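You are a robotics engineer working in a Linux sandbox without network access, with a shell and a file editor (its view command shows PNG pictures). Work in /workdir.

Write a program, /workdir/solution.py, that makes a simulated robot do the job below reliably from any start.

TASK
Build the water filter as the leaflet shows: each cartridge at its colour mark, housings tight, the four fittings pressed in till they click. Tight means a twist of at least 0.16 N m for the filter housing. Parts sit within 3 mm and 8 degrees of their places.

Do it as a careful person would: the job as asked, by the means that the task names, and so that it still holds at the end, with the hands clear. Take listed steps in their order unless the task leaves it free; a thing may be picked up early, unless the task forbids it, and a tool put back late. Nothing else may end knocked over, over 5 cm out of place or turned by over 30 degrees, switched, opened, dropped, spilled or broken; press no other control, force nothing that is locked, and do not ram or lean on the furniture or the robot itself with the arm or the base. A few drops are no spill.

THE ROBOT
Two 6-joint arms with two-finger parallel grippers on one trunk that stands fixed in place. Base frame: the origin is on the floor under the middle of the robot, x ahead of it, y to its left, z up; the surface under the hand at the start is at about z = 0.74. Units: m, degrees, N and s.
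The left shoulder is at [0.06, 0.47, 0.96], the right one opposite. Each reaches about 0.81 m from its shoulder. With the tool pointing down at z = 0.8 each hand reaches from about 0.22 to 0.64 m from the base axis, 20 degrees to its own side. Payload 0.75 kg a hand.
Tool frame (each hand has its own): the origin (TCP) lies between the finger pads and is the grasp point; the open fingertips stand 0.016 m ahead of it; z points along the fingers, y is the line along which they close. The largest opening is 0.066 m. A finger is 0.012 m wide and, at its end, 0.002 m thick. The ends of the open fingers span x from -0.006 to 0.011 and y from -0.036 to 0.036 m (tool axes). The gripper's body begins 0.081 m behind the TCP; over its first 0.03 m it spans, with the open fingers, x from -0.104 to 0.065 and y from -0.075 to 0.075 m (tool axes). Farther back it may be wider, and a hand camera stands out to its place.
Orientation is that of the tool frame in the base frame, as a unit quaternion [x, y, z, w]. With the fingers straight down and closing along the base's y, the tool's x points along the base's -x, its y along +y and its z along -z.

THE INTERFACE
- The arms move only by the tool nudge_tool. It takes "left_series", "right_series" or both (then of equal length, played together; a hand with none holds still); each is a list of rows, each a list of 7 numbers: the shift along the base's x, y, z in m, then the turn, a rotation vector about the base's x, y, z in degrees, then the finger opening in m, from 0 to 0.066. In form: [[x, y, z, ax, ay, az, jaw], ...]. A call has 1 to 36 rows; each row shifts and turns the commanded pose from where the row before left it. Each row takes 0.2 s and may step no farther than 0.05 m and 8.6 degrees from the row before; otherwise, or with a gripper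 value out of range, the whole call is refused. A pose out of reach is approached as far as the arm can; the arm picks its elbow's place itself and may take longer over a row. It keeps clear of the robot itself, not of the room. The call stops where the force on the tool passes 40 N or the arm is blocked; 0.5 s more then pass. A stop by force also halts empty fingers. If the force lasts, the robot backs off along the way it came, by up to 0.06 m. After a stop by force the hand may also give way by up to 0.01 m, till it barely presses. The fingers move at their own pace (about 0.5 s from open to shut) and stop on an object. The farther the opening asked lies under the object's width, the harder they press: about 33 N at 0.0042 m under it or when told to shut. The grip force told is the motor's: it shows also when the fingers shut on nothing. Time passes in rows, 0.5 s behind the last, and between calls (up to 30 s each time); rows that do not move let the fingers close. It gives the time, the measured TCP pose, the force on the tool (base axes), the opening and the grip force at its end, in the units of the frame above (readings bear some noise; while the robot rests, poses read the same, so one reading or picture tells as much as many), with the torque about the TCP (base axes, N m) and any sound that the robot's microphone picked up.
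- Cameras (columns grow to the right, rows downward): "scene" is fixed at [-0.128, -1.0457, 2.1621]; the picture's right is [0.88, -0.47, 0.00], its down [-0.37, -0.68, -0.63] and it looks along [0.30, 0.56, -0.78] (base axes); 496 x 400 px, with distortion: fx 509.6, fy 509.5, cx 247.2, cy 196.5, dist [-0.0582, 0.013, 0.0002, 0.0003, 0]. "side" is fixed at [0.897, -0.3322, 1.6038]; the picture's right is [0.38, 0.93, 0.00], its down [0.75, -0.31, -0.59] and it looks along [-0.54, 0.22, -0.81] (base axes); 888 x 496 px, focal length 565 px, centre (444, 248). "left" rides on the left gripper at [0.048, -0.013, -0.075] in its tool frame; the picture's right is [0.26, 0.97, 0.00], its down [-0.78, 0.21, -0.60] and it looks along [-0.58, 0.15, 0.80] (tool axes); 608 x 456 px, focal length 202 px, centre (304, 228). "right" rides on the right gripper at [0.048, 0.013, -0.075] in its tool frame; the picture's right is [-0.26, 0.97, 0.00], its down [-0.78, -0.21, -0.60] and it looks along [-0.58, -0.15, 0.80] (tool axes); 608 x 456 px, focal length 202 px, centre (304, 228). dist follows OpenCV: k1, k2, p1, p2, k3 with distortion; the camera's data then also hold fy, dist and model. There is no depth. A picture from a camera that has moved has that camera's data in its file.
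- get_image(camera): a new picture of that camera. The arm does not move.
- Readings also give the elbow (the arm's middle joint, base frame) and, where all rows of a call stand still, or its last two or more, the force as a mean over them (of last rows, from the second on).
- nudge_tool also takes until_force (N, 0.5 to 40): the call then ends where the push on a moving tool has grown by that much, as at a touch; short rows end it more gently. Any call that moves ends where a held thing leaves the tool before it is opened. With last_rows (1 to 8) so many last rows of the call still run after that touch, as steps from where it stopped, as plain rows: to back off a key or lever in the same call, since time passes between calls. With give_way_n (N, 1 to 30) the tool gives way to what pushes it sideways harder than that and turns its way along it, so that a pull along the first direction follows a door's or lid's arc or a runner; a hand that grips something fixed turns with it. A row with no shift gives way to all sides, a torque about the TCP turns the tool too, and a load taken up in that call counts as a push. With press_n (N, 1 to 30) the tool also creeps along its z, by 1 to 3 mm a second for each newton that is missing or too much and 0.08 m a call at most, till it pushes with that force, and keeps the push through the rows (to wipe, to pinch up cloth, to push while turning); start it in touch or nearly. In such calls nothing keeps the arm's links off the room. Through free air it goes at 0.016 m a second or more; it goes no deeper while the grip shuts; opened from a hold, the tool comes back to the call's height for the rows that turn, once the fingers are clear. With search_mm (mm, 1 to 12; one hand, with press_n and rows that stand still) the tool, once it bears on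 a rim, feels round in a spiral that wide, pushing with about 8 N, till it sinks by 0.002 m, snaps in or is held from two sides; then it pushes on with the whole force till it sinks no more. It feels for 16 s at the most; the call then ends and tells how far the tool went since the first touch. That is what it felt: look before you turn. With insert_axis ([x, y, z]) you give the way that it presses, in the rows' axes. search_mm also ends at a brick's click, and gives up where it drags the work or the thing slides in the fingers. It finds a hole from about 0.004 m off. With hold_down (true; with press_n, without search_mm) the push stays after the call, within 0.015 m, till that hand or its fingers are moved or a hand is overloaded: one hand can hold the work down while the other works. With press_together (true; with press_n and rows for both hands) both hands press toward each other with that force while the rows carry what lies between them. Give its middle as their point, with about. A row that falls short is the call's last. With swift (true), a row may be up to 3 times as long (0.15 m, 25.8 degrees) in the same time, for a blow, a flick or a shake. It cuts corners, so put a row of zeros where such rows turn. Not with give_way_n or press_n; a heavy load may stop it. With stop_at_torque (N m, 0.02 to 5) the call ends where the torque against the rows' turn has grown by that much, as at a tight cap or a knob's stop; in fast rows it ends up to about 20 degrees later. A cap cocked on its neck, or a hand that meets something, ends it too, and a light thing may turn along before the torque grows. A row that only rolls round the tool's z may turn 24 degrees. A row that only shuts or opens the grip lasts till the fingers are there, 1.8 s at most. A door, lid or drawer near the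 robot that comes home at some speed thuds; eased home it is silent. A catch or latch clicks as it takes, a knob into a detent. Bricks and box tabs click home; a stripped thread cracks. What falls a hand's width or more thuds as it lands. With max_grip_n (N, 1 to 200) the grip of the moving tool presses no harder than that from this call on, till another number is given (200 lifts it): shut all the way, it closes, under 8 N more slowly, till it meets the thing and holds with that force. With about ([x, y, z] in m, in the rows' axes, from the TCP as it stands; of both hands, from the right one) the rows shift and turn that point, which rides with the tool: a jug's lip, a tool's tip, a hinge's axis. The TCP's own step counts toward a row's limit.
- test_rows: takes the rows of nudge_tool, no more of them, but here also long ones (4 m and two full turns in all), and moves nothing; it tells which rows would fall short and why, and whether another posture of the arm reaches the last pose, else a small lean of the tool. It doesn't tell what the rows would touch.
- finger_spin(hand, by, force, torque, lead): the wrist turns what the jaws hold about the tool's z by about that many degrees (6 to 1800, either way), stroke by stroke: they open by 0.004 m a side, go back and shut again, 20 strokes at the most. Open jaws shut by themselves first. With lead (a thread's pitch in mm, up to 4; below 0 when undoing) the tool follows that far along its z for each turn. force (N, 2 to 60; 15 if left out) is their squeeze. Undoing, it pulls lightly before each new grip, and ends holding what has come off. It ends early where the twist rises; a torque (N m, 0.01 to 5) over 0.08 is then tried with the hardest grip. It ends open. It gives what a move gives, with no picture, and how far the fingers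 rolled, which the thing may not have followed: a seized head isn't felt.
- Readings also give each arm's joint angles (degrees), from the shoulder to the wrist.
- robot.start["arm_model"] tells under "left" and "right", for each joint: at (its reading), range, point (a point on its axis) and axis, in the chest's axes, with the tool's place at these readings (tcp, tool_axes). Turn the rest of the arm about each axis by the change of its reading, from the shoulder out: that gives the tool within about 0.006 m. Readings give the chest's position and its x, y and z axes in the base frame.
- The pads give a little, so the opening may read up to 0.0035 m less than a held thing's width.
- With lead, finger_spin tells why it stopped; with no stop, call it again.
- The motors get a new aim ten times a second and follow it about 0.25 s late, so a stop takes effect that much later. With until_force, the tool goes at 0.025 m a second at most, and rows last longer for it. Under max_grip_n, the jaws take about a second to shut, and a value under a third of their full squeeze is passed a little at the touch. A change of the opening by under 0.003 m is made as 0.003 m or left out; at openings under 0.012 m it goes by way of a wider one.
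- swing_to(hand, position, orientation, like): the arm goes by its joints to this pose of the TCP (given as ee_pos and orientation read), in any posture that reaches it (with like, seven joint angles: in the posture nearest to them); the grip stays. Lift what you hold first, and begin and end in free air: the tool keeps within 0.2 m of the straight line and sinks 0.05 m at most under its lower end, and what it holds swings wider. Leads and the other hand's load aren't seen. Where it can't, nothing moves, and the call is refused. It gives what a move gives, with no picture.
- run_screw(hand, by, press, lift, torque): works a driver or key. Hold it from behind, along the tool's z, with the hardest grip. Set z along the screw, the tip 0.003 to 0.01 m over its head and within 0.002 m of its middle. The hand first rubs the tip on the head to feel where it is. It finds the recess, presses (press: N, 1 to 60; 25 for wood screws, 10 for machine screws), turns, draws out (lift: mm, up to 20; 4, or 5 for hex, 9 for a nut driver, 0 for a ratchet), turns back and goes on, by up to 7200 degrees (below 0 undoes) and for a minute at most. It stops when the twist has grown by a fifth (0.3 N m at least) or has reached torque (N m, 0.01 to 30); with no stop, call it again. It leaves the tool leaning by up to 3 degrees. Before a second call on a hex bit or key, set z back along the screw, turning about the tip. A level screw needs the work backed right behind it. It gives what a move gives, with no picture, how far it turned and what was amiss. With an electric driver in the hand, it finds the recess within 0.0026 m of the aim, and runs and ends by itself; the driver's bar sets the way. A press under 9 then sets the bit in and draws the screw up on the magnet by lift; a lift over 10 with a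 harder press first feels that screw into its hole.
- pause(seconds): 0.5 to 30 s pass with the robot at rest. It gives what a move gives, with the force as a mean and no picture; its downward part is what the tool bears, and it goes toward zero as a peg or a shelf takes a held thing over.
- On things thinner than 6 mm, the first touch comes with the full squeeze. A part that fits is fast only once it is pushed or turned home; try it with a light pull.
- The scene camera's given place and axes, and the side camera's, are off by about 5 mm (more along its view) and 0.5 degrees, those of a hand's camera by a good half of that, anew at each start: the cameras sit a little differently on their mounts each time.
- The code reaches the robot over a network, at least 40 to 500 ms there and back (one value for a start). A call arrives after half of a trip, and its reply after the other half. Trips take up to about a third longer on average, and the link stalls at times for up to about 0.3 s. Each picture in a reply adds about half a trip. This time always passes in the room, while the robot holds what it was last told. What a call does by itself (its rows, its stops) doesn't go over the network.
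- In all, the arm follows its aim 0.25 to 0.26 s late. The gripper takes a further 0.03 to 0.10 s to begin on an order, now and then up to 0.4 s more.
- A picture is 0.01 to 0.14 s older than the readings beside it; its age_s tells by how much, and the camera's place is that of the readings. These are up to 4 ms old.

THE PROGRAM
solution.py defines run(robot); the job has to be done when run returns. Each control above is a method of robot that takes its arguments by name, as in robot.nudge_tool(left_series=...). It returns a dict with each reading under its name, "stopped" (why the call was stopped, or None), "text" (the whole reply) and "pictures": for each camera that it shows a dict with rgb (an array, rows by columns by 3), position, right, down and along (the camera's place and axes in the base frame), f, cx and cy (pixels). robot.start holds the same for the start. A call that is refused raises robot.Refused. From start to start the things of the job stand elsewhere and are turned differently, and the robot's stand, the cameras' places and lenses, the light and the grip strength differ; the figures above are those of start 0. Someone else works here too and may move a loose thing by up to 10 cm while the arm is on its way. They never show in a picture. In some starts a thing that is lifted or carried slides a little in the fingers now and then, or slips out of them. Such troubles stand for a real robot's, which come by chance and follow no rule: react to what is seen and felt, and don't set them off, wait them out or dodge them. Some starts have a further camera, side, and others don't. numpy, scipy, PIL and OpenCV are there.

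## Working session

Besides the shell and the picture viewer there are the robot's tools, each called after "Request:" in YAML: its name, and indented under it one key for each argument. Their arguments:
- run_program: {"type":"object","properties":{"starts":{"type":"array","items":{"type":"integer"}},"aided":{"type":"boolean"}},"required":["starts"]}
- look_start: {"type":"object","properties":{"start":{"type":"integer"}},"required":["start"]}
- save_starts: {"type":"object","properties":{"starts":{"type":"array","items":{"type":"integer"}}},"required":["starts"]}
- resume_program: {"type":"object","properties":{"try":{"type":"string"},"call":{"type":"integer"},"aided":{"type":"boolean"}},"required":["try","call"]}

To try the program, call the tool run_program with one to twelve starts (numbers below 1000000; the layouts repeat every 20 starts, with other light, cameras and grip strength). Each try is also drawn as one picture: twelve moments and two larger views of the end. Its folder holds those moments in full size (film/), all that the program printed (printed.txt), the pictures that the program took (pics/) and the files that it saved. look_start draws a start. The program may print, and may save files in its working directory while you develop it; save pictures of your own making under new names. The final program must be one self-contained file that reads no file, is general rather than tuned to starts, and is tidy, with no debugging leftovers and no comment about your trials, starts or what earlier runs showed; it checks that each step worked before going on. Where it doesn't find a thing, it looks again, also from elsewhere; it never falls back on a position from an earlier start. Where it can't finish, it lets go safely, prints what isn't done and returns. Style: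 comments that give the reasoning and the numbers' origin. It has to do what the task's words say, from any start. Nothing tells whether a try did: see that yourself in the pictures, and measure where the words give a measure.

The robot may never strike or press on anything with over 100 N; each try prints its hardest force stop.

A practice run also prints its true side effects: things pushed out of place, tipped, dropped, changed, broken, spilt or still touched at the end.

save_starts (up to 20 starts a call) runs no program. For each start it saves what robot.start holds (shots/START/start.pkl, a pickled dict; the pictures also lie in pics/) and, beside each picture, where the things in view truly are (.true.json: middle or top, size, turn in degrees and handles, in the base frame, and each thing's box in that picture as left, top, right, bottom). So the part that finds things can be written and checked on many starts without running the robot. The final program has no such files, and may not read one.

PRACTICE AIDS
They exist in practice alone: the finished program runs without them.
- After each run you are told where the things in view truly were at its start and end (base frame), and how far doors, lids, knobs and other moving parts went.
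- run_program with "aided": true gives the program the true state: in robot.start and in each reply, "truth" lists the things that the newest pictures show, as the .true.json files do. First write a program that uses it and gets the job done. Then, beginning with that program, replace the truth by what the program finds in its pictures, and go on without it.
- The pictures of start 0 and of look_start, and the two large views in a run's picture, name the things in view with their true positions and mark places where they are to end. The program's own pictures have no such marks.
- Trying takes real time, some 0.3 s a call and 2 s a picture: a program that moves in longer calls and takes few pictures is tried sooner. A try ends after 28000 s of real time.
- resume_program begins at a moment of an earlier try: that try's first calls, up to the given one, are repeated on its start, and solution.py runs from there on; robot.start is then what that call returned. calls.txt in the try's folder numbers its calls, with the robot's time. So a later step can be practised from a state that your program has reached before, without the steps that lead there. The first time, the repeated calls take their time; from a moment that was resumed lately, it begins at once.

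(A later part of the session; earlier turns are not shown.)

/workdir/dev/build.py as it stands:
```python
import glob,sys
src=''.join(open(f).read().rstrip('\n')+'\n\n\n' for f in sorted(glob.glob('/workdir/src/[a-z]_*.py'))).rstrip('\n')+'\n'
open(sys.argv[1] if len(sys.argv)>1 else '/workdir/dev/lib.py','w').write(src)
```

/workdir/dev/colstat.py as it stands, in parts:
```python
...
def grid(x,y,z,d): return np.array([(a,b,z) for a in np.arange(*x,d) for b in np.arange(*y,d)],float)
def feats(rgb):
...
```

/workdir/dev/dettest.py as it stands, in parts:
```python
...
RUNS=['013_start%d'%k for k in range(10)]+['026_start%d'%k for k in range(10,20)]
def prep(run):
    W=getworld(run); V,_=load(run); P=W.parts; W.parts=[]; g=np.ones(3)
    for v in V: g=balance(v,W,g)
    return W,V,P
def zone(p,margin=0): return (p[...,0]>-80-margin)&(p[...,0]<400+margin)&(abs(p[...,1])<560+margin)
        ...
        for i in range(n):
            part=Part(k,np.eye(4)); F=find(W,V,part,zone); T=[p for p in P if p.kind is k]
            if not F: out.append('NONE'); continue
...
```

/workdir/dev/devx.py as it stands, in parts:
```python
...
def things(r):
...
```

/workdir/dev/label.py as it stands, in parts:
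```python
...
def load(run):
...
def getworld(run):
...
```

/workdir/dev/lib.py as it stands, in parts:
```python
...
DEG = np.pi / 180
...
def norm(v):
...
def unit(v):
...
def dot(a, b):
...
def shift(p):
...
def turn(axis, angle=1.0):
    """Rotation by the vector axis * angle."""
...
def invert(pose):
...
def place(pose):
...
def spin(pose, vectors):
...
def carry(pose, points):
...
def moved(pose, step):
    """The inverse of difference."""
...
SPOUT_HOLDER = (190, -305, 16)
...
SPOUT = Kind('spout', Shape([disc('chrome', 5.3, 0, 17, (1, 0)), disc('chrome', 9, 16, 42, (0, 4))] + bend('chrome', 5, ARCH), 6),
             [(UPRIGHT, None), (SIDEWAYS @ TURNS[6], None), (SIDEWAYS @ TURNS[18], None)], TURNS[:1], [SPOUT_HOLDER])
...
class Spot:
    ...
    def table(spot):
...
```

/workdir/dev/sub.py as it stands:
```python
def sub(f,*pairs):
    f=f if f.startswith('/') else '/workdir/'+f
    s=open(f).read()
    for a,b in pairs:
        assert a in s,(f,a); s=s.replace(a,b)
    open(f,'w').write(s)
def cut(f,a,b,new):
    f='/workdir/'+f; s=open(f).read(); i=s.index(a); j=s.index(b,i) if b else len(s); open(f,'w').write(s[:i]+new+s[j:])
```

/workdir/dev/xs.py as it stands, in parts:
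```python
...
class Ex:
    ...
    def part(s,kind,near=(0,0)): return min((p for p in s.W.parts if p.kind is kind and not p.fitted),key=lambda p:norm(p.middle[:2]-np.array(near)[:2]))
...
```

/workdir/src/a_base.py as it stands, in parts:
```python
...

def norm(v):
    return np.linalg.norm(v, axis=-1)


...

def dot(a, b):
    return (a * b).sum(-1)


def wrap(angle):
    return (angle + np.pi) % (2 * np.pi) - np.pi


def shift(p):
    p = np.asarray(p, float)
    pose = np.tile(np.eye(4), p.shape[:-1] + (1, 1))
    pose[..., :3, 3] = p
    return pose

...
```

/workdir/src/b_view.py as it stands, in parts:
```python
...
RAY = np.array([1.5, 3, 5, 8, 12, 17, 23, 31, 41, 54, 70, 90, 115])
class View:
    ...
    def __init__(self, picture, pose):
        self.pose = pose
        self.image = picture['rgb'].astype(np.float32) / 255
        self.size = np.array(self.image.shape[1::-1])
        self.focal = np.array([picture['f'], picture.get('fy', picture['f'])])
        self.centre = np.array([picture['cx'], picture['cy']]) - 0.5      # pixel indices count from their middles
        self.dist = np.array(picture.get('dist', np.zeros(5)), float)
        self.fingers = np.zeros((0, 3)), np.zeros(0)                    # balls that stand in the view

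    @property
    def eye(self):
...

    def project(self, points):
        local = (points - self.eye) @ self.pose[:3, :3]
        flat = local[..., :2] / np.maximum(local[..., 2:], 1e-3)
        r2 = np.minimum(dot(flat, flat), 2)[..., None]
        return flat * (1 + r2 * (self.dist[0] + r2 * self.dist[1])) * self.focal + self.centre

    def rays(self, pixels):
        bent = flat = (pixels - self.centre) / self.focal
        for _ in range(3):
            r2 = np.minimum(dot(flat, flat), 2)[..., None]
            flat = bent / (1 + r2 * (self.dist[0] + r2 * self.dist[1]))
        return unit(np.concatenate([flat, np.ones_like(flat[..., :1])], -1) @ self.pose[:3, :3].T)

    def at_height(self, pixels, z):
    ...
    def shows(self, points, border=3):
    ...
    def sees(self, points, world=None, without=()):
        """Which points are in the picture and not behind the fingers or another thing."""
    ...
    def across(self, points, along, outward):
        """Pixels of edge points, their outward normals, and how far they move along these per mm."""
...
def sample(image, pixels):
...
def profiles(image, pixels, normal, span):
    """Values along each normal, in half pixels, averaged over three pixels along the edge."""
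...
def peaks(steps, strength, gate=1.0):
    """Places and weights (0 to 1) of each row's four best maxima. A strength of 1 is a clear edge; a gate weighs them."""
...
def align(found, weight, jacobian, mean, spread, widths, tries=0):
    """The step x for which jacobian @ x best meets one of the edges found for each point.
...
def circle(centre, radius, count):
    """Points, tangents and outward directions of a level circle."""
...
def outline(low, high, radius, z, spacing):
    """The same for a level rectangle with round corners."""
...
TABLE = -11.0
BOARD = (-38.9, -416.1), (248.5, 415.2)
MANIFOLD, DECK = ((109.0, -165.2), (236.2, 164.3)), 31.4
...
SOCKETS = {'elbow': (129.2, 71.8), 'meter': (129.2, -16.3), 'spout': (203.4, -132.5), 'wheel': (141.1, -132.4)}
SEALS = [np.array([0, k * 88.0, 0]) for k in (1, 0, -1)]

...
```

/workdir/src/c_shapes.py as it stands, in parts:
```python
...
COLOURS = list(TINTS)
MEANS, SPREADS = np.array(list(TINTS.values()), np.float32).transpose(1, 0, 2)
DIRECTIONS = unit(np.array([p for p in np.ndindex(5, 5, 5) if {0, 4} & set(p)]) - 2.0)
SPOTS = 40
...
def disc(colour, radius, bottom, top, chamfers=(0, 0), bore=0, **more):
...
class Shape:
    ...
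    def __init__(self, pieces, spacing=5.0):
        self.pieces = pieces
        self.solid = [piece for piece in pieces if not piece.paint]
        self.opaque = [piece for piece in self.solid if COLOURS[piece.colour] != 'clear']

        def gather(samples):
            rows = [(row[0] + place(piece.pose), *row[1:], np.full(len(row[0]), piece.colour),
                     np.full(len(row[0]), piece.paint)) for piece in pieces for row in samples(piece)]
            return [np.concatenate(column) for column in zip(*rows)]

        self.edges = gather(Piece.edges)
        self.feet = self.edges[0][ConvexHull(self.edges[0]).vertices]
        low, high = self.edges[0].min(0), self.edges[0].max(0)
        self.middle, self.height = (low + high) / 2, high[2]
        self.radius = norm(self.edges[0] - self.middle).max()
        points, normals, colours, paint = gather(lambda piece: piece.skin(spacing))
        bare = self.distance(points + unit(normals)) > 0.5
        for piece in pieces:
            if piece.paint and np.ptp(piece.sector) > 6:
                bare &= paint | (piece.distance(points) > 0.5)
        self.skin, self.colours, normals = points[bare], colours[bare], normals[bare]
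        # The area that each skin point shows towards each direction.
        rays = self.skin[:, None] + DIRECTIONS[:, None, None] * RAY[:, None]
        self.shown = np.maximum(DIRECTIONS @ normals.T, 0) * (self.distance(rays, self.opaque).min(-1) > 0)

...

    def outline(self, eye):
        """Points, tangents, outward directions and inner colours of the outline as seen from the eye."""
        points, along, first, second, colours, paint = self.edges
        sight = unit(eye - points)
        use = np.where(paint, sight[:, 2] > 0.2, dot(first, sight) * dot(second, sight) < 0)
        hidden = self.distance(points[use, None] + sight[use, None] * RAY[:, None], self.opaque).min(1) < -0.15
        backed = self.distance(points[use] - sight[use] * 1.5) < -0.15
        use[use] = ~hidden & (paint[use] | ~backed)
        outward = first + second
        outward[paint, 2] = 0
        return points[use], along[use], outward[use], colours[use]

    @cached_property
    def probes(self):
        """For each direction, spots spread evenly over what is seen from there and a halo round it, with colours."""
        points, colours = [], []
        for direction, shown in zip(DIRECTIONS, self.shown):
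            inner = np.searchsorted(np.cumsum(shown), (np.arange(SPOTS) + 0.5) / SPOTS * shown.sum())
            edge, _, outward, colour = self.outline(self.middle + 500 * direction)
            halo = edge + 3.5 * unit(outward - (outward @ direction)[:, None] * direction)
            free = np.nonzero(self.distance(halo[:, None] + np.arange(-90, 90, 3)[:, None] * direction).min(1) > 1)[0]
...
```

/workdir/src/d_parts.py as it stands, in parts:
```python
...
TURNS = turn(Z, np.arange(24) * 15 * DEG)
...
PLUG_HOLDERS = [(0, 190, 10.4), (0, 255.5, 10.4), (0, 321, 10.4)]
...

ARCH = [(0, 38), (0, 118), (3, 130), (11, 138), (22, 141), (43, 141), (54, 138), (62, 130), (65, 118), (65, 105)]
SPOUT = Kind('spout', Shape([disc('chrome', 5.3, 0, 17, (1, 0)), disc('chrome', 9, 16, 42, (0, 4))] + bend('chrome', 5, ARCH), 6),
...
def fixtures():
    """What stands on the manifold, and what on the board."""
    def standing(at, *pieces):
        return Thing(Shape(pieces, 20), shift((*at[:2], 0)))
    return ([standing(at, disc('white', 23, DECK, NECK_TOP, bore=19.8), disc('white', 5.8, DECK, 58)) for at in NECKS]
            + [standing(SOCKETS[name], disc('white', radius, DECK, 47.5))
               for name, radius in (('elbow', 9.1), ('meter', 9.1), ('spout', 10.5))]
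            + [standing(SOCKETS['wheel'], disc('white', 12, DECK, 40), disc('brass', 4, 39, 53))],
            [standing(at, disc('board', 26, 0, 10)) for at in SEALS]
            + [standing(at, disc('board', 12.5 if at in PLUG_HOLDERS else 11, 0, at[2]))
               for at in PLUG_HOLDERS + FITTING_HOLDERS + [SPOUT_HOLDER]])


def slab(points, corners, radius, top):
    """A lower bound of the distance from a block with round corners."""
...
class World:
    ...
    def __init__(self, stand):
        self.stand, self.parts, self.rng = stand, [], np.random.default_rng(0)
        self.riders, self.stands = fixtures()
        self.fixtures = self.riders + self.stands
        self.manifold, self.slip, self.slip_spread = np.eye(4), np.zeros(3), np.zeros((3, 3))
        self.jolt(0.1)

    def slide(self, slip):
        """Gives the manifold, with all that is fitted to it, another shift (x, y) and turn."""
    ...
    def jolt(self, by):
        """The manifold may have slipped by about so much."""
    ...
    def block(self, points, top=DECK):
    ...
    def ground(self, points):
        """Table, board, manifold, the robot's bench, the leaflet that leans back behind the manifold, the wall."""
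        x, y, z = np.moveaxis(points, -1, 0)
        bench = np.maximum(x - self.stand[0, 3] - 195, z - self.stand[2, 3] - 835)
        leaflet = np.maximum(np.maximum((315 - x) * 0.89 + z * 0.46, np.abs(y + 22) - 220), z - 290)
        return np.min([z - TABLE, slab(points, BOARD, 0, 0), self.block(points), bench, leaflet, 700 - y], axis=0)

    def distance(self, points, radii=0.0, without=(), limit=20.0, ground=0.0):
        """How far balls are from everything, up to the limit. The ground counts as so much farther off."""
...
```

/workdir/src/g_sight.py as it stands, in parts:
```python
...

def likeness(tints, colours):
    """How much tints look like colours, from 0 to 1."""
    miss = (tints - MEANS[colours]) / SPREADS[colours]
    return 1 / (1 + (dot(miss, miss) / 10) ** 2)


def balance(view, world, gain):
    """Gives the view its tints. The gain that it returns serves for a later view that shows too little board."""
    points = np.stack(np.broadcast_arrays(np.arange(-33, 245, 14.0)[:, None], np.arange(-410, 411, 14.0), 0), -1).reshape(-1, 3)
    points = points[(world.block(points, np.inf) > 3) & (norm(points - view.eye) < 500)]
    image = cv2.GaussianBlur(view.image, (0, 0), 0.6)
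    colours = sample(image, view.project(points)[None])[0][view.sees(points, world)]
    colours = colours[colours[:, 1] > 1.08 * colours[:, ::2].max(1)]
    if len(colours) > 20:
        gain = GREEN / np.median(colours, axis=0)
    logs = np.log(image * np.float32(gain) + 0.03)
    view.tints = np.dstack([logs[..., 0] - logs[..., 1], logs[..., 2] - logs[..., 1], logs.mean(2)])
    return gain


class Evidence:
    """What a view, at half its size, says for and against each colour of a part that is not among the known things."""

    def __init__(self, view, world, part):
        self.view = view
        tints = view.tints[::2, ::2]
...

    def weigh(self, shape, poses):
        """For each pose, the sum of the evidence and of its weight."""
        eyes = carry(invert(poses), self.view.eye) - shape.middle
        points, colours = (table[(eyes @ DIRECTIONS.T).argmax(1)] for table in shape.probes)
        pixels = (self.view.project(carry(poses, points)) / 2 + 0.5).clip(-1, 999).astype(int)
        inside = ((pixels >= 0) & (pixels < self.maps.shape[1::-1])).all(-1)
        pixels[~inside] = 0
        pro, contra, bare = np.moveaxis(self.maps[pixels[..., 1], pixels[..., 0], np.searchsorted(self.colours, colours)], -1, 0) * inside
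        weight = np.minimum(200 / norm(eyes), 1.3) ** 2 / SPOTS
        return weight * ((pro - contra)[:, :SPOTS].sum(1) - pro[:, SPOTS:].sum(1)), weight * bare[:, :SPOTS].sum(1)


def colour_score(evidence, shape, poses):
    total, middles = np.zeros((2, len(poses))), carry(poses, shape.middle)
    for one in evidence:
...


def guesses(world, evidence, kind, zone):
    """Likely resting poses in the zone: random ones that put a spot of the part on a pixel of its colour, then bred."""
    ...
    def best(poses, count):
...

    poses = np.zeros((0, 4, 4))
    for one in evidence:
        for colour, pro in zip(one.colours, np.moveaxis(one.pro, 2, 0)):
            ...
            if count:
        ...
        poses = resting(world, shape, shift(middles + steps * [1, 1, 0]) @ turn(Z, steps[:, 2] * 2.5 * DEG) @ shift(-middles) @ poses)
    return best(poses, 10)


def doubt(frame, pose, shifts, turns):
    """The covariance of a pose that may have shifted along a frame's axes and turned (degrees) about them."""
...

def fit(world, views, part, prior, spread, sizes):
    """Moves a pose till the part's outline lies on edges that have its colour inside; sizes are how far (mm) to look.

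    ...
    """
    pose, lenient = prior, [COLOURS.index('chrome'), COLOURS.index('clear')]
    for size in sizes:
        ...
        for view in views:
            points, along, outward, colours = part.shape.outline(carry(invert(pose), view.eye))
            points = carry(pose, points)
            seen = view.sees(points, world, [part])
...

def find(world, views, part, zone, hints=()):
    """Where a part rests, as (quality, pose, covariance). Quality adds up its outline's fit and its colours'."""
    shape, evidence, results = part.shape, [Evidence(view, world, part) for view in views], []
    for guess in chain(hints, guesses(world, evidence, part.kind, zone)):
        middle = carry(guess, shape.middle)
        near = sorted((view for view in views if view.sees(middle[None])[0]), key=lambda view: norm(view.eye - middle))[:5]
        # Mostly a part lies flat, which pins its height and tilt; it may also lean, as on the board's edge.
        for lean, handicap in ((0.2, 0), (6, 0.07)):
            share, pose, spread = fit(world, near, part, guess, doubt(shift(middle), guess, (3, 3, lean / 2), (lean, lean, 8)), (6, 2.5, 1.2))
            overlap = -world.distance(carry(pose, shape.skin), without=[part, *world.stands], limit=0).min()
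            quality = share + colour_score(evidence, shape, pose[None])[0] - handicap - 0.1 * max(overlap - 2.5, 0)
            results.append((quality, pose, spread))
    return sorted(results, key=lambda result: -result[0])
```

View /tmp/p.png

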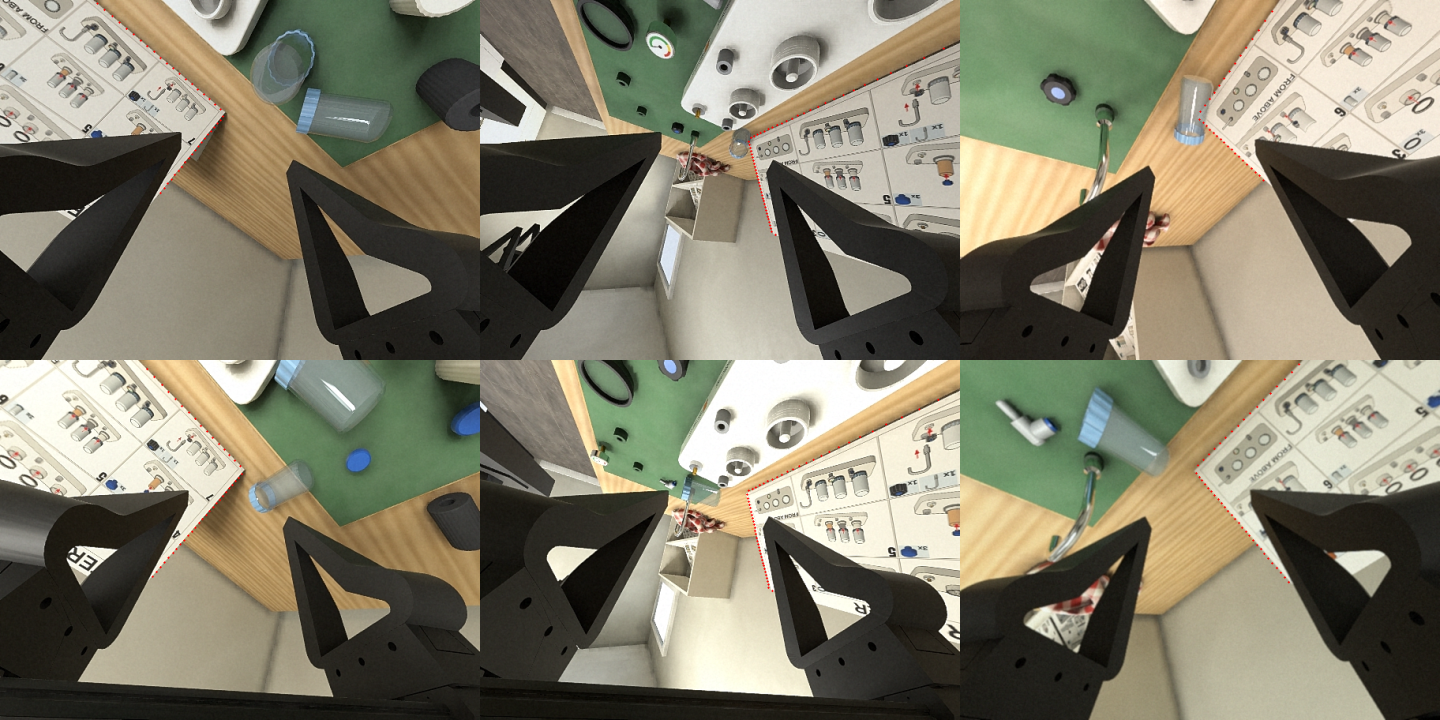

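```bash
cd /workdir && python3 - <<'E'
import sys; sys.path.insert(0,'dev')
from sub import *
sub('src/b_view.py',("SEALS = [","LEAFLET = 423.0, 302.0, 28.7 * DEG                                     # width, height, and how far it leans back\nSEALS = ["))
sub('src/d_parts.py',
("        self.jolt(0.1)\n","        self.jolt(0.1)\n        self.leaflet = shift((330, -12, TABLE)) @ turn(Y, LEAFLET[2])      # its lower edge's middle, till it is seen\n"),
("        leaflet = np.maximum(np.maximum((315 - x) * 0.89 + z * 0.46, np.abs(y + 22) - 220), z - 290)\n",
 "        behind, across, up = np.moveaxis(carry(invert(self.leaflet), points), -1, 0)\n        leaflet = np.max([-behind, np.abs(across) - LEAFLET[0] / 2, up - LEAFLET[1]], axis=0) - 1\n"),
("disc('board', 12.5 if at in PLUG_HOLDERS else 11, 0, at[2]))\n","disc('board', 12.5 if at in PLUG_HOLDERS else 11, 0, at[2], bore=6))\n"),
("ARCH = [(0, 38), (0, 118), (3, 130), (11, 138), (22, 141), (43, 141), (54, 138), (62, 130), (65, 118), (65, 105)]",
 "ARCH = [(0, 38), (0, 112), (2.2, 123), (8.4, 132), (17.6, 138.3), (31.5, 141), (45.4, 138.3), (54.6, 132), (60.8, 123), (63, 106)]"))
cut('src/c_shapes.py','    def outline(self, eye):','    @cached_property','''    def outline(self, eye, creases=False):
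        """Points, tangents, outward directions and inner colours of the outline as seen from the eye.

        A crease, where two faces in view meet at the rim of an end face, has the colour -1.
        """
        points, along, first, second, colours, paint = self.edges
        sight = unit(eye - points)
        a, b = dot(first, sight), dot(second, sight)
        crease = creases & ~paint & self.rims & (np.minimum(a, b) > 0.15)
        use = np.where(paint, sight[:, 2] > 0.2, a * b < 0) | crease
        hidden = self.distance(points[use, None] + sight[use, None] * RAY[:, None], self.opaque).min(1) < -0.15
        backed = self.distance(points[use] - sight[use] * 1.5) < -0.15
        use[use] = ~hidden & ((paint | crease)[use] | ~backed)
        outward = first + second
        outward[paint, 2] = 0
        return points[use], along[use], outward[use], np.where(crease, -1, colours)[use]

''')
sub('src/c_shapes.py',("        self.feet = ","""        points, _, first, second = self.edges[:4]
        self.rims = ((np.maximum(np.abs(first[:, 2]), np.abs(second[:, 2])) > 0.99) & (norm(points[:, :2]) > 7)
                     & (self.distance(points + unit(first + second)) > 0.3))
        self.feet = """))
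cut('src/g_sight.py','def likeness','def balance','''def find_leaflet(world, views):
    """Places the leaflet, which stands close behind the work, by its white sheet's edges against the table."""
    width, height, _ = LEAFLET
    share = np.linspace(0.02, 0.98, 30)[:, None]
    edges = np.vstack([(share - 0.5) * width * Y, share * height / 2 * Z + width / 2 * Y, share * height / 2 * Z - width / 2 * Y])
    for span, widths in ((25, (8, 5, 3)), (10, (4, 2)), (4, (2, 1))):
        pose, rows = world.leaflet, []
        points, along, outward = carry(pose, edges), *(spin(pose, np.repeat(v, 30, 0)) for v in ([Y, Z, Z], [-Z, Y, -Y]))
        for view in views:
            seen = view.sees(points)
            if seen.any():
                pixels, normal, gain = view.across(points[seen], along[seen], outward[seen])
                steps, tints = profiles(view.tints, pixels, normal, span)
                rows.append((*peaks(steps, gaussian_filter1d(tints[..., 0] - tints[..., 1], 1.5, axis=1, order=1) / 0.03),
                             np.c_[gain[:, :2], np.cross(points[seen] - place(pose), gain)[:, 2]]))
        x = align(*map(np.concatenate, zip(*rows)), np.zeros(3), np.diag([15, 15, 3 * DEG]) ** 2, widths, 500)[1]
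        world.leaflet = moved(pose, (x[0], x[1], 0, 0, 0, x[2]))


def likeness(tints, colours):
    """How much tints look like colours, from 0 to 1."""
    miss = (tints - MEANS[colours]) / SPREADS[colours]
    return 1 / (1 + (np.einsum('...i,...i', miss, miss) / 10) ** 2)


''')
cut('src/g_sight.py','class Evidence','    def weigh','''def backdrop(view, world):
    """For every other pixel: where its ray meets the board's level, and how unlike the bare ground it looks."""
    pixels = np.stack(np.meshgrid(*(np.arange(0, size, 2.0) for size in view.size)), -1)
    ground, sheet = view.at_height(pixels, 0), invert(world.leaflet)
    board, deck = slab(ground, BOARD, 0, 1), np.minimum(world.block(ground), world.block(view.at_height(pixels, DECK), 99))
    eye, local = carry(sheet, view.eye), carry(sheet, ground)
    through = eye + (local - eye) * (eye[0] / np.minimum(eye[0] - local[..., :1], -1e-3))
    leaflet = (local[..., 0] > -9) & (np.abs(through[..., 1]) < LEAFLET[0] / 2 + 4)
    known = (ground[..., 0] > -62) & (norm(ground[..., :2]) < 700) & ~leaflet      # the table's front edge is at -70
    usual = np.max([np.where(where, likeness(view.tints[::2, ::2], COLOURS.index(colour)), 0)
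                    for colour, where in (('board', board < 3), ('wood', board > -3), ('white', deck < 3))], axis=0)
    return np.float32(ground), np.float32((1 - usual) * known)


class Evidence:
    """What a view, at half its size, says for and against each colour of a part that is not among the known things."""

    def __init__(self, view, world, part):
        view.backdrop = view.backdrop or backdrop(view, world)
        self.view, (self.ground, unusual) = view, view.backdrop
        covered = np.zeros(unusual.shape, np.uint8)
        for thing in world.riders + world.parts:
            if thing is not part and view.shows(thing.middle, -150):
                for piece in thing.shape.solid:
                    corners = view.project(carry(thing.pose, piece.hull)).clip(-2000, 2000) / 2
                    cv2.fillConvexPoly(covered, cv2.convexHull(corners.round().astype(np.int32)), 1)
        centres, radii = view.fingers
        sizes = 0.6 * view.focal[0] * (radii + 2) / norm(centres - view.eye)
        for pixel, size in zip((view.project(centres) / 2).clip(-2000, 2000).astype(int).tolist(), sizes):
            cv2.circle(covered, pixel, int(size), 1, -1)
        self.bare = 1 - cv2.dilate(covered, np.ones((2, 2), np.uint8))
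        self.colours = np.unique(part.shape.colours)
        like = np.dstack([likeness(view.tints[::2, ::2], colour) for colour in self.colours])
        self.pro, self.contra = like * (unusual * self.bare)[..., None], (1 - like) * self.bare[..., None]

''')
cut('src/g_sight.py','    def weigh','def colour_score','''    def weigh(self, shape, poses):
        """For each pose, the sum of the evidence and of its weight."""
        eyes = carry(invert(poses), self.view.eye) - shape.middle
        points, colours = (table[(eyes @ DIRECTIONS.T).argmax(1)] for table in shape.probes)
        x, y = np.moveaxis((self.view.project(carry(poses, points)) / 2 + 0.5).clip(-1, 999).astype(int), -1, 0)
        inside = (x >= 0) & (y >= 0) & (x < self.bare.shape[1]) & (y < self.bare.shape[0])
        at = y * inside, x * inside, np.searchsorted(self.colours, colours)
        pro, contra, bare = self.pro[at] * inside, self.contra[at] * inside, self.bare[at[:2]] * inside
        weight = np.minimum(200 / norm(eyes), 1.3) ** 2 / SPOTS
        return weight * ((pro - contra)[:, :SPOTS].sum(1) - pro[:, SPOTS:].sum(1)), weight * bare[:, :SPOTS].sum(1)


''')
sub('src/b_view.py',("# balls that stand in the view\n","# balls that stand in the view\n        self.tints = self.backdrop = None\n"))
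sub('src/g_sight.py',
("    poses = np.zeros((0, 4, 4))\n    for one in evidence:","    poses = (shift(np.reshape(kind.holders, (-1, 1, 3)) * [1, 1, 0]) @ TURNS @ turn(Y, 3 * DEG)).reshape(-1, 4, 4)\n    for one in evidence:"),
("    return best(poses, 10)\n","    poses = best(poses, 8)\n    scores = colour_score(evidence, shape, poses)\n    return poses[scores > scores.max(initial=-1) - 0.22]\n"),
("def fit(world, views, part, prior, spread, sizes):","def fit(world, views, part, prior, spread, sizes, creases=False):"),
("outline(carry(invert(pose), view.eye))\n            points = carry","outline(carry(invert(pose), view.eye), creases)\n            points = carry"),
("[COLOURS.index('chrome'), COLOURS.index('clear')]","[COLOURS.index('chrome'), COLOURS.index('clear'), -1]"),
)
cut('src/g_sight.py','        # Mostly a part lies flat',None,'''        # Mostly a part lies flat, which pins its height and tilt; it may also lean, as on the board's edge.
        for lean, handicap in ((0.2, 0), (6, 0.07)):
            spread = doubt(shift(middle), guess, (3, 3, lean / 2), (lean, lean, 8))
            share, pose, spread = fit(world, near, part, guess, spread, (6, 2.5, 1.2), True)
            overlap = -world.distance(carry(pose, shape.skin), without=[part], limit=0).min()
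            quality = share + colour_score(evidence, shape, pose[None])[0] - handicap - 0.1 * max(overlap - 2.5, 0)
            results.append((quality, pose, spread))
            if share > 0.7 or quality < max(result[0] for result in results) - 0.4:
                break
    return sorted(results, key=lambda result: -result[0])
''')
sub('dev/dettest.py',("    return W,V,P","    find_leaflet(W,V)\n    return W,V,P"))
E
python3 dev/build.py; cd dev; python3 -c "
from dettest import *
for i in (0,3,14,17):
    W,V,P=prep(RUNS[i]); print(place(W.leaflet),np.arctan2(-W.leaflet[0,1],W.leaflet[1,1])/DEG)
"; python3 -m cProfile -s tottime dettest.py 18 | head -30 | cut -c1-200
```

```text
[334.46 -31.36 -11.  ] 2.9836757942449
[330.12 -26.07 -11.  ] 0.5028131460648596
[318.7    2.17 -11.  ] 0.755773215091057
[340.05 -18.36 -11.  ] 0.29135130117062447
18 36s ora 1.37 plu 1.33(1.22) 1.06(0.89) 0.97(0.89) hou 1.05 1.02 0.98 bla 1.18 sea 1.04 0.95 0.93 whi 1.06 han 1.06 elb 1.17 met 0.85(0.65) spo 0.65
         5137001 function calls (5121711 primitive calls) in 39.150 seconds

   Ordered by: internal time

   ncalls  tottime  percall  cumtime  percall filename:lineno(function)
   187987    7.038    0.000    7.038    0.000 {method 'reduce' of 'numpy.ufunc' objects}
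    28509    6.166    0.000    8.426    0.000 lib.py:170(project)
     4016    3.287    0.001   16.472    0.004 lib.py:1183(weigh)
    21075    2.696    0.000    2.796    0.000 lib.py:377(distance)
   100563    1.528    0.000    1.696    0.000 lib.py:60(spin)
    92136    1.276    0.000    2.981    0.000 lib.py:64(carry)
    36987    0.992    0.000    3.414    0.000 _linalg.py:2623(norm)
     2594    0.903    0.000    1.169    0.000 lib.py:1128(likeness)
     2349    0.816    0.000    2.132    0.001 lib.py:688(distance)
       16    0.697    0.044   23.379    1.461 lib.py:1203(guesses)
    12048    0.685    0.000    0.903    0.000 lib.py:1186(<genexpr>)
     3158    0.587    0.000    2.464    0.001 lib.py:463(outline)
    13228    0.544    0.000    0.544    0.000 {remap}
      468    0.534    0.001    1.360    0.003 lib.py:244(align)
     5578    0.523    0.000    0.761    0.000 lib.py:642(slab)
    28225    0.393    0.000    0.393    0.000 {built-in method numpy._core._multiarray_umath.c_einsum}
      251    0.376    0.001   17.504    0.070 lib.py:1195(colour_score)
      155    0.329    0.002   10.066    0.065 lib.py:1247(fit)
    17616    0.327    0.000    1.105    0.000 lib.py:229(<genexpr>)
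     4404    0.321    0.000    1.490    0.000 lib.py:224(profiles)
      408    0.314    0.001    2.287    0.006 lib.py:675(floor)
    35862    0.301    0.000    0.301    0.000 {method 'astype' of 'numpy.ndarray' objects}
     4996    0.290    0.000    0.290    0.000 {method 'searchsorted' of 'numpy.ndarray' objects}
     3522    0.287    0.000    2.631    0.001 lib.py:191(sees)
```

```bash
cd /workdir && python3 - <<'E'
import sys; sys.path.insert(0,'dev')
from sub import *
cut('src/a_base.py','def norm(v)','def wrap','''def dot(a, b):
    return np.einsum('...i,...i', a, b)


def norm(v):
    return np.sqrt(dot(v, v))


def unit(v):
    return v / np.maximum(norm(v), 1e-12)[..., None]


''')
cut('src/b_view.py','    def project(self','    def rays','''    def project(self, points):
        x, y, z = np.tensordot(self.pose[:3, :3].T, points - self.eye, (1, -1))
        scale = 1 / np.maximum(z, 1e-3)
        if self.dist.any():
            r2 = np.minimum((x * x + y * y) * scale ** 2, 2)
            scale = scale * (1 + r2 * (self.dist[0] + r2 * self.dist[1]))
        return np.stack([x * scale * self.focal[0] + self.centre[0], y * scale * self.focal[1] + self.centre[1]], -1)

''')
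sub('src/g_sight.py',("np.einsum('...i,...i', miss, miss)","dot(miss, miss)"),
("""        x, y = np.moveaxis((self.view.project(carry(poses, points)) / 2 + 0.5).clip(-1, 999).astype(int), -1, 0)
        inside = (x >= 0) & (y >= 0) & (x < self.bare.shape[1]) & (y < self.bare.shape[0])
        at = y * inside, x * inside, np.searchsorted(self.colours, colours)
        pro, contra, bare = self.pro[at] * inside, self.contra[at] * inside, self.bare[at[:2]] * inside
""","""        pixels = self.view.project(carry(poses, points)) / 2
        bare, (pro, contra) = sample(self.bare, pixels), (sample(image, pixels) for image in (self.pro, self.contra))
""") if False else ("np.searchsorted(self.colours, colours)","np.searchsorted(self.colours, np.arange(len(COLOURS)))[colours]"),
("""        points, colours = (table[(eyes @ DIRECTIONS.T).argmax(1)] for table in shape.probes)
""","""        directions = (eyes @ DIRECTIONS.T).argmax(1)
        points, colours = (table[directions] for table in shape.probes)
"""))
E
python3 dev/build.py; cd dev; time sh par dettest.py 0 1 2 3 4 5 6 7 8 9 10 11 12 13 14 15 16 17 18 19
```

```text
0 25s ora 1.25 plu 1.46(1.22) 1.33(1.22) 1.24 hou 1.09(0.92) 1.08 1.03 bla 1.25 sea 1.06 1.02 0.97 whi 1.10 han 1.04 elb 1.18 met 0.88 spo 0.73(0.68)
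2 21s ora 1.39 plu 1.31(1.13) 1.29(1.14) 1.04 hou 0.92 0.88(0.64) 0.83 bla 1.18 sea 1.06 0.99 0.87 whi 1.15 han 1.00(0.77) elb 1.19 met 0.87 spo 0.73(0.68)
4 24s ora 1.17 plu 1.36(1.18) 1.20(1.06) 1.14(0.98) hou 1.08 1.05 1.01 bla 1.28 sea 1.10 1.02 0.92 whi 1.06 han 1.16 elb 1.20 met 0.71(0.56) spo 0.78
6 21s ora 1.44 plu 1.36(1.26) 1.34(1.17) 1.29(1.19) hou 1.02 0.89 0.77!2 bla 1.27 sea 1.00 1.00 0.92 whi 1.26 han 0.72(0.55) elb 1.26 met 0.93 spo 0.73(0.61)
8 23s ora 1.37 plu 1.37(1.18) 1.25(1.14)!3 1.15(0.95) hou 1.04 0.98 0.92(0.72) bla 1.14 sea 0.98 0.97 0.85 whi 1.15 han 1.10 elb 1.27 met 0.82(0.74) spo 0.76(0.68)
10 23s ora 1.17 plu 1.30(1.20)!3 1.24(1.13) 1.19(1.15) hou 1.00 0.91 0.87 bla 1.11 sea 0.83 0.85 0.81 whi 1.00 han 0.94!3 elb 1.03 met 0.91!2 spo 0.40(0.40)!261
12 20s ora 1.44 plu 1.38(1.14) 1.29(1.18) 0.70(0.54) hou 0.96 0.87 0.80 bla 1.15 sea 0.92 0.86 0.80 whi 0.98 han 0.88 elb 1.15 met 0.87 spo 0.74(0.62)
14 23s ora 1.41 plu 1.44(1.22) 1.33(1.16) 1.04(0.90) hou 0.97!2 0.96 0.84 bla 1.06!3 sea 0.92 0.93 0.82 whi 1.18 han 1.12 elb 1.13 met 0.89 spo 0.78(0.73)
16 20s ora 1.33 plu 1.33(1.23) 1.27(1.21)!3 0.74 hou 1.04(0.80) 1.03(0.80) 0.88 bla 1.21 sea 1.08 0.98 0.89 whi 1.17 han 1.17 elb 1.11!4 met 0.75 spo 0.78(0.72)
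18 21s ora 1.37 plu 1.33(1.22) 1.06(0.89) 0.97(0.89) hou 1.05 1.02 0.98 bla 1.18 sea 1.04 0.95 0.93 whi 1.06 han 1.06 elb 1.17 met 0.85(0.65) spo 0.65
1 24s ora 1.35 plu 1.28 1.11(0.94)!3 0.70(0.56) hou 0.95!2 0.91 0.84 bla 1.24 sea 1.08 1.00 0.93 whi 1.14 han 1.11 elb 1.08!3 met 0.85(0.62) spo 0.67(0.59)
3 21s ora 1.17 plu 1.41(1.18) 1.35(1.21) 1.27(1.13) hou 1.10!2 0.86 0.83 bla 1.28 sea 1.05 1.00 0.98 whi 1.15 han 0.99 elb 1.15 met 0.78 spo 0.70(0.61)
5 22s ora 1.43 plu 1.36(1.18) 1.34(1.20) 1.30(1.20) hou 1.06 0.90 0.89!4 bla 1.23 sea 1.03 0.98 0.79 whi 1.06 han 1.02 elb 1.25 met 0.92 spo 0.75
7 20s ora 1.40 plu 1.31(1.22)!3 1.00(0.90) 0.67(0.55) hou 1.02 0.89 0.86 bla 1.07 sea 1.06 0.95 0.91 whi 1.06 han 1.08 elb 0.84 met 0.88 spo 0.68(0.59)
9 22s ora 1.31 plu 1.35(1.27) 1.29(1.25) 1.11(1.11)!16 hou 1.04 1.03 0.84 bla 1.24 sea 1.01 1.00 0.92 whi 1.15 han 0.95 elb 1.34 met 0.79 spo 0.79
11 23s ora 1.27 plu 1.38(1.21) 1.37!3 1.36 hou 0.98 0.82 0.79 bla 1.28 sea 1.13 1.03 1.00 whi 1.20 han 1.05 elb 1.17!5 met 0.34(0.34)!397 spo 0.43(0.43)!288
13 20s ora 1.30 plu 1.41(1.24) 1.35(1.20) 0.89(0.66) hou 1.05 0.93 0.95 bla 1.00 sea 1.03 0.99 0.88 whi 1.18 han 0.98 elb 1.15 met 0.92 spo 0.69(0.58)
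15 23s ora 1.41 plu 1.34(1.25) 1.30(1.25) 0.55(0.33) hou 0.97 0.95!4 0.87(0.65) bla 1.20 sea 0.94 0.84 0.78 whi 1.24 han 1.00 elb 1.18 met 0.63(0.63)!26 spo 0.57(0.46)
17 22s ora 1.38 plu 1.12(0.94) 1.02(0.82) 0.61(0.43) hou 1.02 1.02 0.89 bla 1.06 sea 1.07 0.99 0.90 whi 1.12 han 1.14 elb 0.81(0.81)!36 met 0.90(0.79) spo 0.70(0.65)
19 19s ora 1.45 plu 1.37(1.20) 1.35(1.20) 1.20(0.99) hou 0.99 0.85 0.88 bla 1.18 sea 1.00 0.96 0.94 whi 1.13 han 1.14 elb 1.17 met 0.86 spo 0.73(0.67)
real	3m45.856s
user	7m18.351s
sys	0m4.748s
```

```bash
cd /workdir/dev && python3 detshow.py 9:plug 11:meter 10:spout 8:plug 11:elbow
```

```text
(no output)
```

View /tmp/p.png

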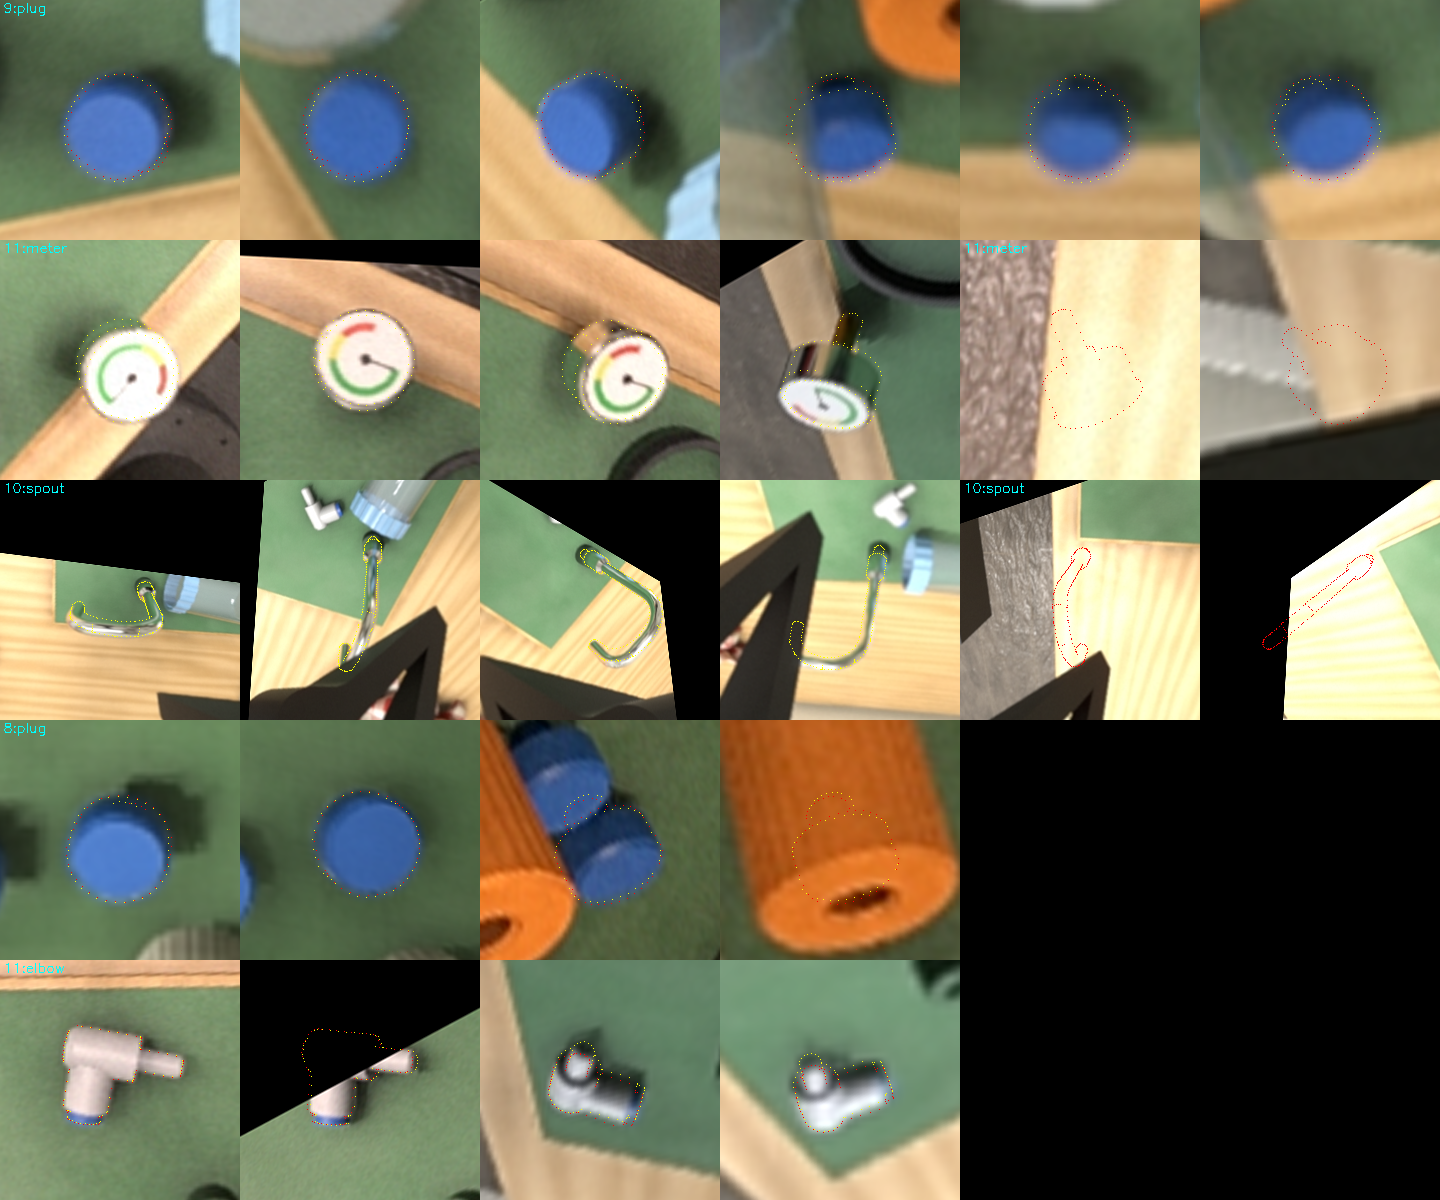

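```bash
cd /workdir/dev && cat > wb.py <<'E'
from colstat import *
for ri in (0,4,8,10,11,12,15):
    run=RUNS[ri]; W=getworld(run); V,_=load(run)
    B=grid((-34,245),(-410,410),0,9.); B=B[W.block(B,99)>3]; M=grid((114,232),(-158,158),DECK,8.); M=M[W.block(M,99)<-4]; M=M[W.distance(M+Z,ground=50)>2]
    o=[[],[]]
    for v in V:
        for k,P in enumerate((B,M)):
            ok=v.sees(P,W)&(norm(P-v.eye)<480); c=sample(v.image,v.project(P[ok])[None])[0] if ok.any() else np.zeros((0,3)); c=c[c.max(1)<.97]
            o[k].append(np.median(feats(c),0)[:2] if len(c)>30 else [np.nan]*2)
    o=np.array(o)*100
    for k in (0,1): print(ri,'BM'[k],' '.join('%3.0f,%3.0f'%tuple(x) for x in o[k]).replace('nan,nan','   -   '))
E
python3 wb.py
```

```text
0 B -23,-36 -23,-36 -23,-36 -23,-36 -23,-37 -23,-37 -24,-37 -24,-36 -25,-35 -25,-36 -25,-36 -26,-36 -26,-36 -26,-37 -26,-37 -25,-36
0 M   2,-12   3,-13  -0, -7   2,-12    -      4,-18    -      4,-16   1,-10   0, -9   0, -9   1,-11    -     -0, -7    -     -2, -4
4 B -20,-34 -19,-33 -19,-33 -19,-33 -20,-34 -20,-35 -20,-35 -20,-34 -20,-37 -19,-37 -19,-37 -19,-37 -20,-37 -21,-38 -20,-37 -20,-37
4 M   6,-12   6,-12   6,-14   7,-14    -       -       -       -      7,-14   7,-14   7,-13   7,-14    -       -       -       -   
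8 B -21,-35 -21,-34 -21,-35 -21,-34 -22,-36 -21,-35 -22,-36 -22,-35 -15,-40 -14,-40 -14,-41 -14,-41 -15,-40 -16,-41 -15,-41 -15,-41
8 M   4,-12   5,-14   1, -6   5,-14    -      5,-17    -      5,-15  12,-17  12,-17  12,-17  12,-17  12,-17  11,-16    -     11,-16
10 B -21,-33 -21,-32 -21,-32 -21,-32 -22,-33 -21,-32 -21,-33 -22,-33 -23,-29 -23,-29 -23,-29 -23,-30 -24,-29 -25,-30 -25,-30 -24,-29
10 M   2, -4   4,-10   3, -6   5,-11   3, -6   5,-14    -      5,-11   2, -6    -      2, -6   3, -8    -       -       -       -   
11 B -26,-23 -26,-22 -26,-22 -26,-23 -25,-22 -26,-23 -26,-23 -26,-23 -16,-29 -16,-29 -16,-29 -16,-29 -17,-29 -18,-30 -17,-30 -16,-29
11 M  -0,  0  -0,  1   0, -0   0,  0    -     -1,  1    -      1, -2  10, -7  10, -7    -     11, -7    -       -       -       -   
12 B -33,-26 -34,-25 -33,-25 -33,-25 -33,-26 -33,-25 -33,-26 -34,-26 -29,-27 -29,-28 -29,-28 -29,-28 -29,-27 -30,-29 -30,-28 -29,-28
12 M  -6, -3  -6, -3  -6, -4  -6, -4    -     -5, -7    -     -5, -5  -1, -3  -1, -3  -1, -3  -1, -4    -     -1, -3    -     -0, -1
15 B -24,-28 -24,-28 -24,-28 -25,-28 -24,-28 -24,-28 -25,-29 -24,-27 -24,-29 -24,-30 -24,-30 -23,-29 -24,-29 -25,-31 -23,-29 -23,-29
15 M   1, -3   1, -4   1, -4   2, -4    -      1, -2    -       -      3, -6   3, -6   3, -5   3, -7    -      2, -4    -      2, -3
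```

```bash
cd /workdir && python3 - <<'E'
import sys; sys.path.insert(0,'dev')
from sub import *
sub('src/g_sight.py',
("    poses = (shift(np.reshape(kind.holders, (-1, 1, 3)) * [1, 1, 0]) @ TURNS @ turn(Y, 3 * DEG)).reshape(-1, 4, 4)\n","    poses = np.zeros((0, 4, 4))\n"),
("""    return np.float32(ground), np.float32((1 - usual) * known)
""","""    glare = (board > 0) & (view.image[::2, ::2, :2].min(2) > 0.96)
    return np.float32(ground), np.float32((1 - usual) * known * ~glare), np.float32(0.3 + 0.7 * known)
"""),
('''where its ray meets the board's level, and how unlike the bare ground it looks."""''','''where its ray meets the board's level, how unlike the bare ground it looks, its weight."""'''),
("(self.ground, unusual) = view","(self.ground, unusual, weight) = view"),
("        self.bare = 1 - cv2.dilate(covered, np.ones((2, 2), np.uint8))\n","        self.bare = weight * (1 - cv2.dilate(covered, np.ones((2, 2), np.uint8)))\n"),
("""            share, pose, spread = fit(world, near, part, guess, spread, (6, 2.5, 1.2), True)
""","""            _, pose, spread = fit(world, near, part, guess, spread, (6, 2.5, 1.2))
            share = fit(world, near, part, pose, spread / 99, (1.8,), creases=True)[0]
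"""),
("for guess in chain(hints, guesses(world, evidence, part.kind, zone)):","for guess in chain(guesses(world, evidence, part.kind, zone), hints):"))
sub('dev/dettest.py',("F=find(W,V,part,zone)","F=find(W,V,part,zone,shift((*SPOUT_HOLDER[:2],0))@turn(Z,np.arange(18)*20*DEG)@turn(Y,3.5*DEG) if k is SPOUT else ())"))
E
python3 dev/build.py; cd dev; time sh par dettest.py 1 8 9 10 11 15 17 18 7 6
```

```text
1 30s ora 1.36 plu 1.28 1.09(0.97) 0.72(0.55) hou 0.96!2 0.92 0.83(0.58) bla 1.24 sea 1.08 0.98 0.85 whi 1.16 han 1.11 elb 1.05!4 met 0.77(0.55) spo 0.64(0.61)
9 30s ora 1.29 plu 1.34(1.28) 1.29(1.21) 1.12(1.10) hou 1.04 1.03 0.86 bla 1.29 sea 1.01 0.99 0.87 whi 1.14 han 0.92 elb 1.34 met 0.77 spo 0.73(0.73)!14
11 28s ora 1.26 plu 1.39(1.23) 1.38 1.34(1.15) hou 0.98 0.81 0.77 bla 1.28 sea 1.06 1.01 0.96 whi 1.22 han 0.99(0.76) elb 1.18!5 met 0.40(0.40)!342 spo 0.61(0.61)!12
17 29s ora 1.35 plu 1.11(0.94) 1.01(0.79) 0.70(0.53) hou 1.04 0.99 0.87 bla 1.05!2 sea 1.07 0.99 0.90 whi 1.15 han 1.12 elb 0.68(0.68)!36 met 0.57(0.57)!37 spo 0.65(0.65)!8
7 25s ora 1.40 plu 1.33(1.21) 1.00(0.85) 0.68(0.55) hou 1.02 0.91 0.87 bla 1.01 sea 1.05 0.97 0.91 whi 0.99 han 1.08 elb 0.85 met 0.86 spo 0.67(0.64)!6
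8 32s ora 1.37 plu 1.37(1.20) 1.24(1.14) 1.13(0.94) hou 1.04 0.98 0.91(0.67) bla 1.22 sea 0.98 1.00 0.83 whi 1.11 han 1.08 elb 1.25 met 0.77(0.70) spo 0.72(0.71)
10 32s ora 1.18 plu 1.29(1.13) 1.23(1.16) 1.22(1.14)!5 hou 0.99(0.78) 0.91 0.87 bla 1.10 sea 0.83 0.81 0.81 whi 0.98 han 0.95(0.75)!2 elb 0.62(0.62)!561 met 0.90(0.67) spo 0.69(0.61)!6
15 30s ora 1.40 plu 1.35(1.22) 1.32(1.17) 0.66 hou 0.97 0.94 0.87(0.66) bla 1.20 sea 0.94 0.89 0.84 whi 1.24 han 0.94 elb 1.17 met 0.59(0.59)!531 spo 0.53(0.52)!6
18 30s ora 1.37 plu 1.34(1.24) 1.09(0.91) 1.01(0.90) hou 1.06 1.02 0.96 bla 1.18 sea 1.01 0.96 0.96 whi 1.11 han 1.07 elb 1.17 met 0.77(0.62) spo 0.64(0.61)!4
6 29s ora 1.39 plu 1.37(1.16) 1.35(1.16) 1.29(1.16) hou 1.02 0.89 0.77!2 bla 1.26 sea 0.99 1.01 0.87 whi 1.25 han 0.84(0.60) elb 1.27!2 met 0.91 spo 0.69(0.67)!2
real	2m38.255s
user	4m56.374s
sys	0m3.932s
```

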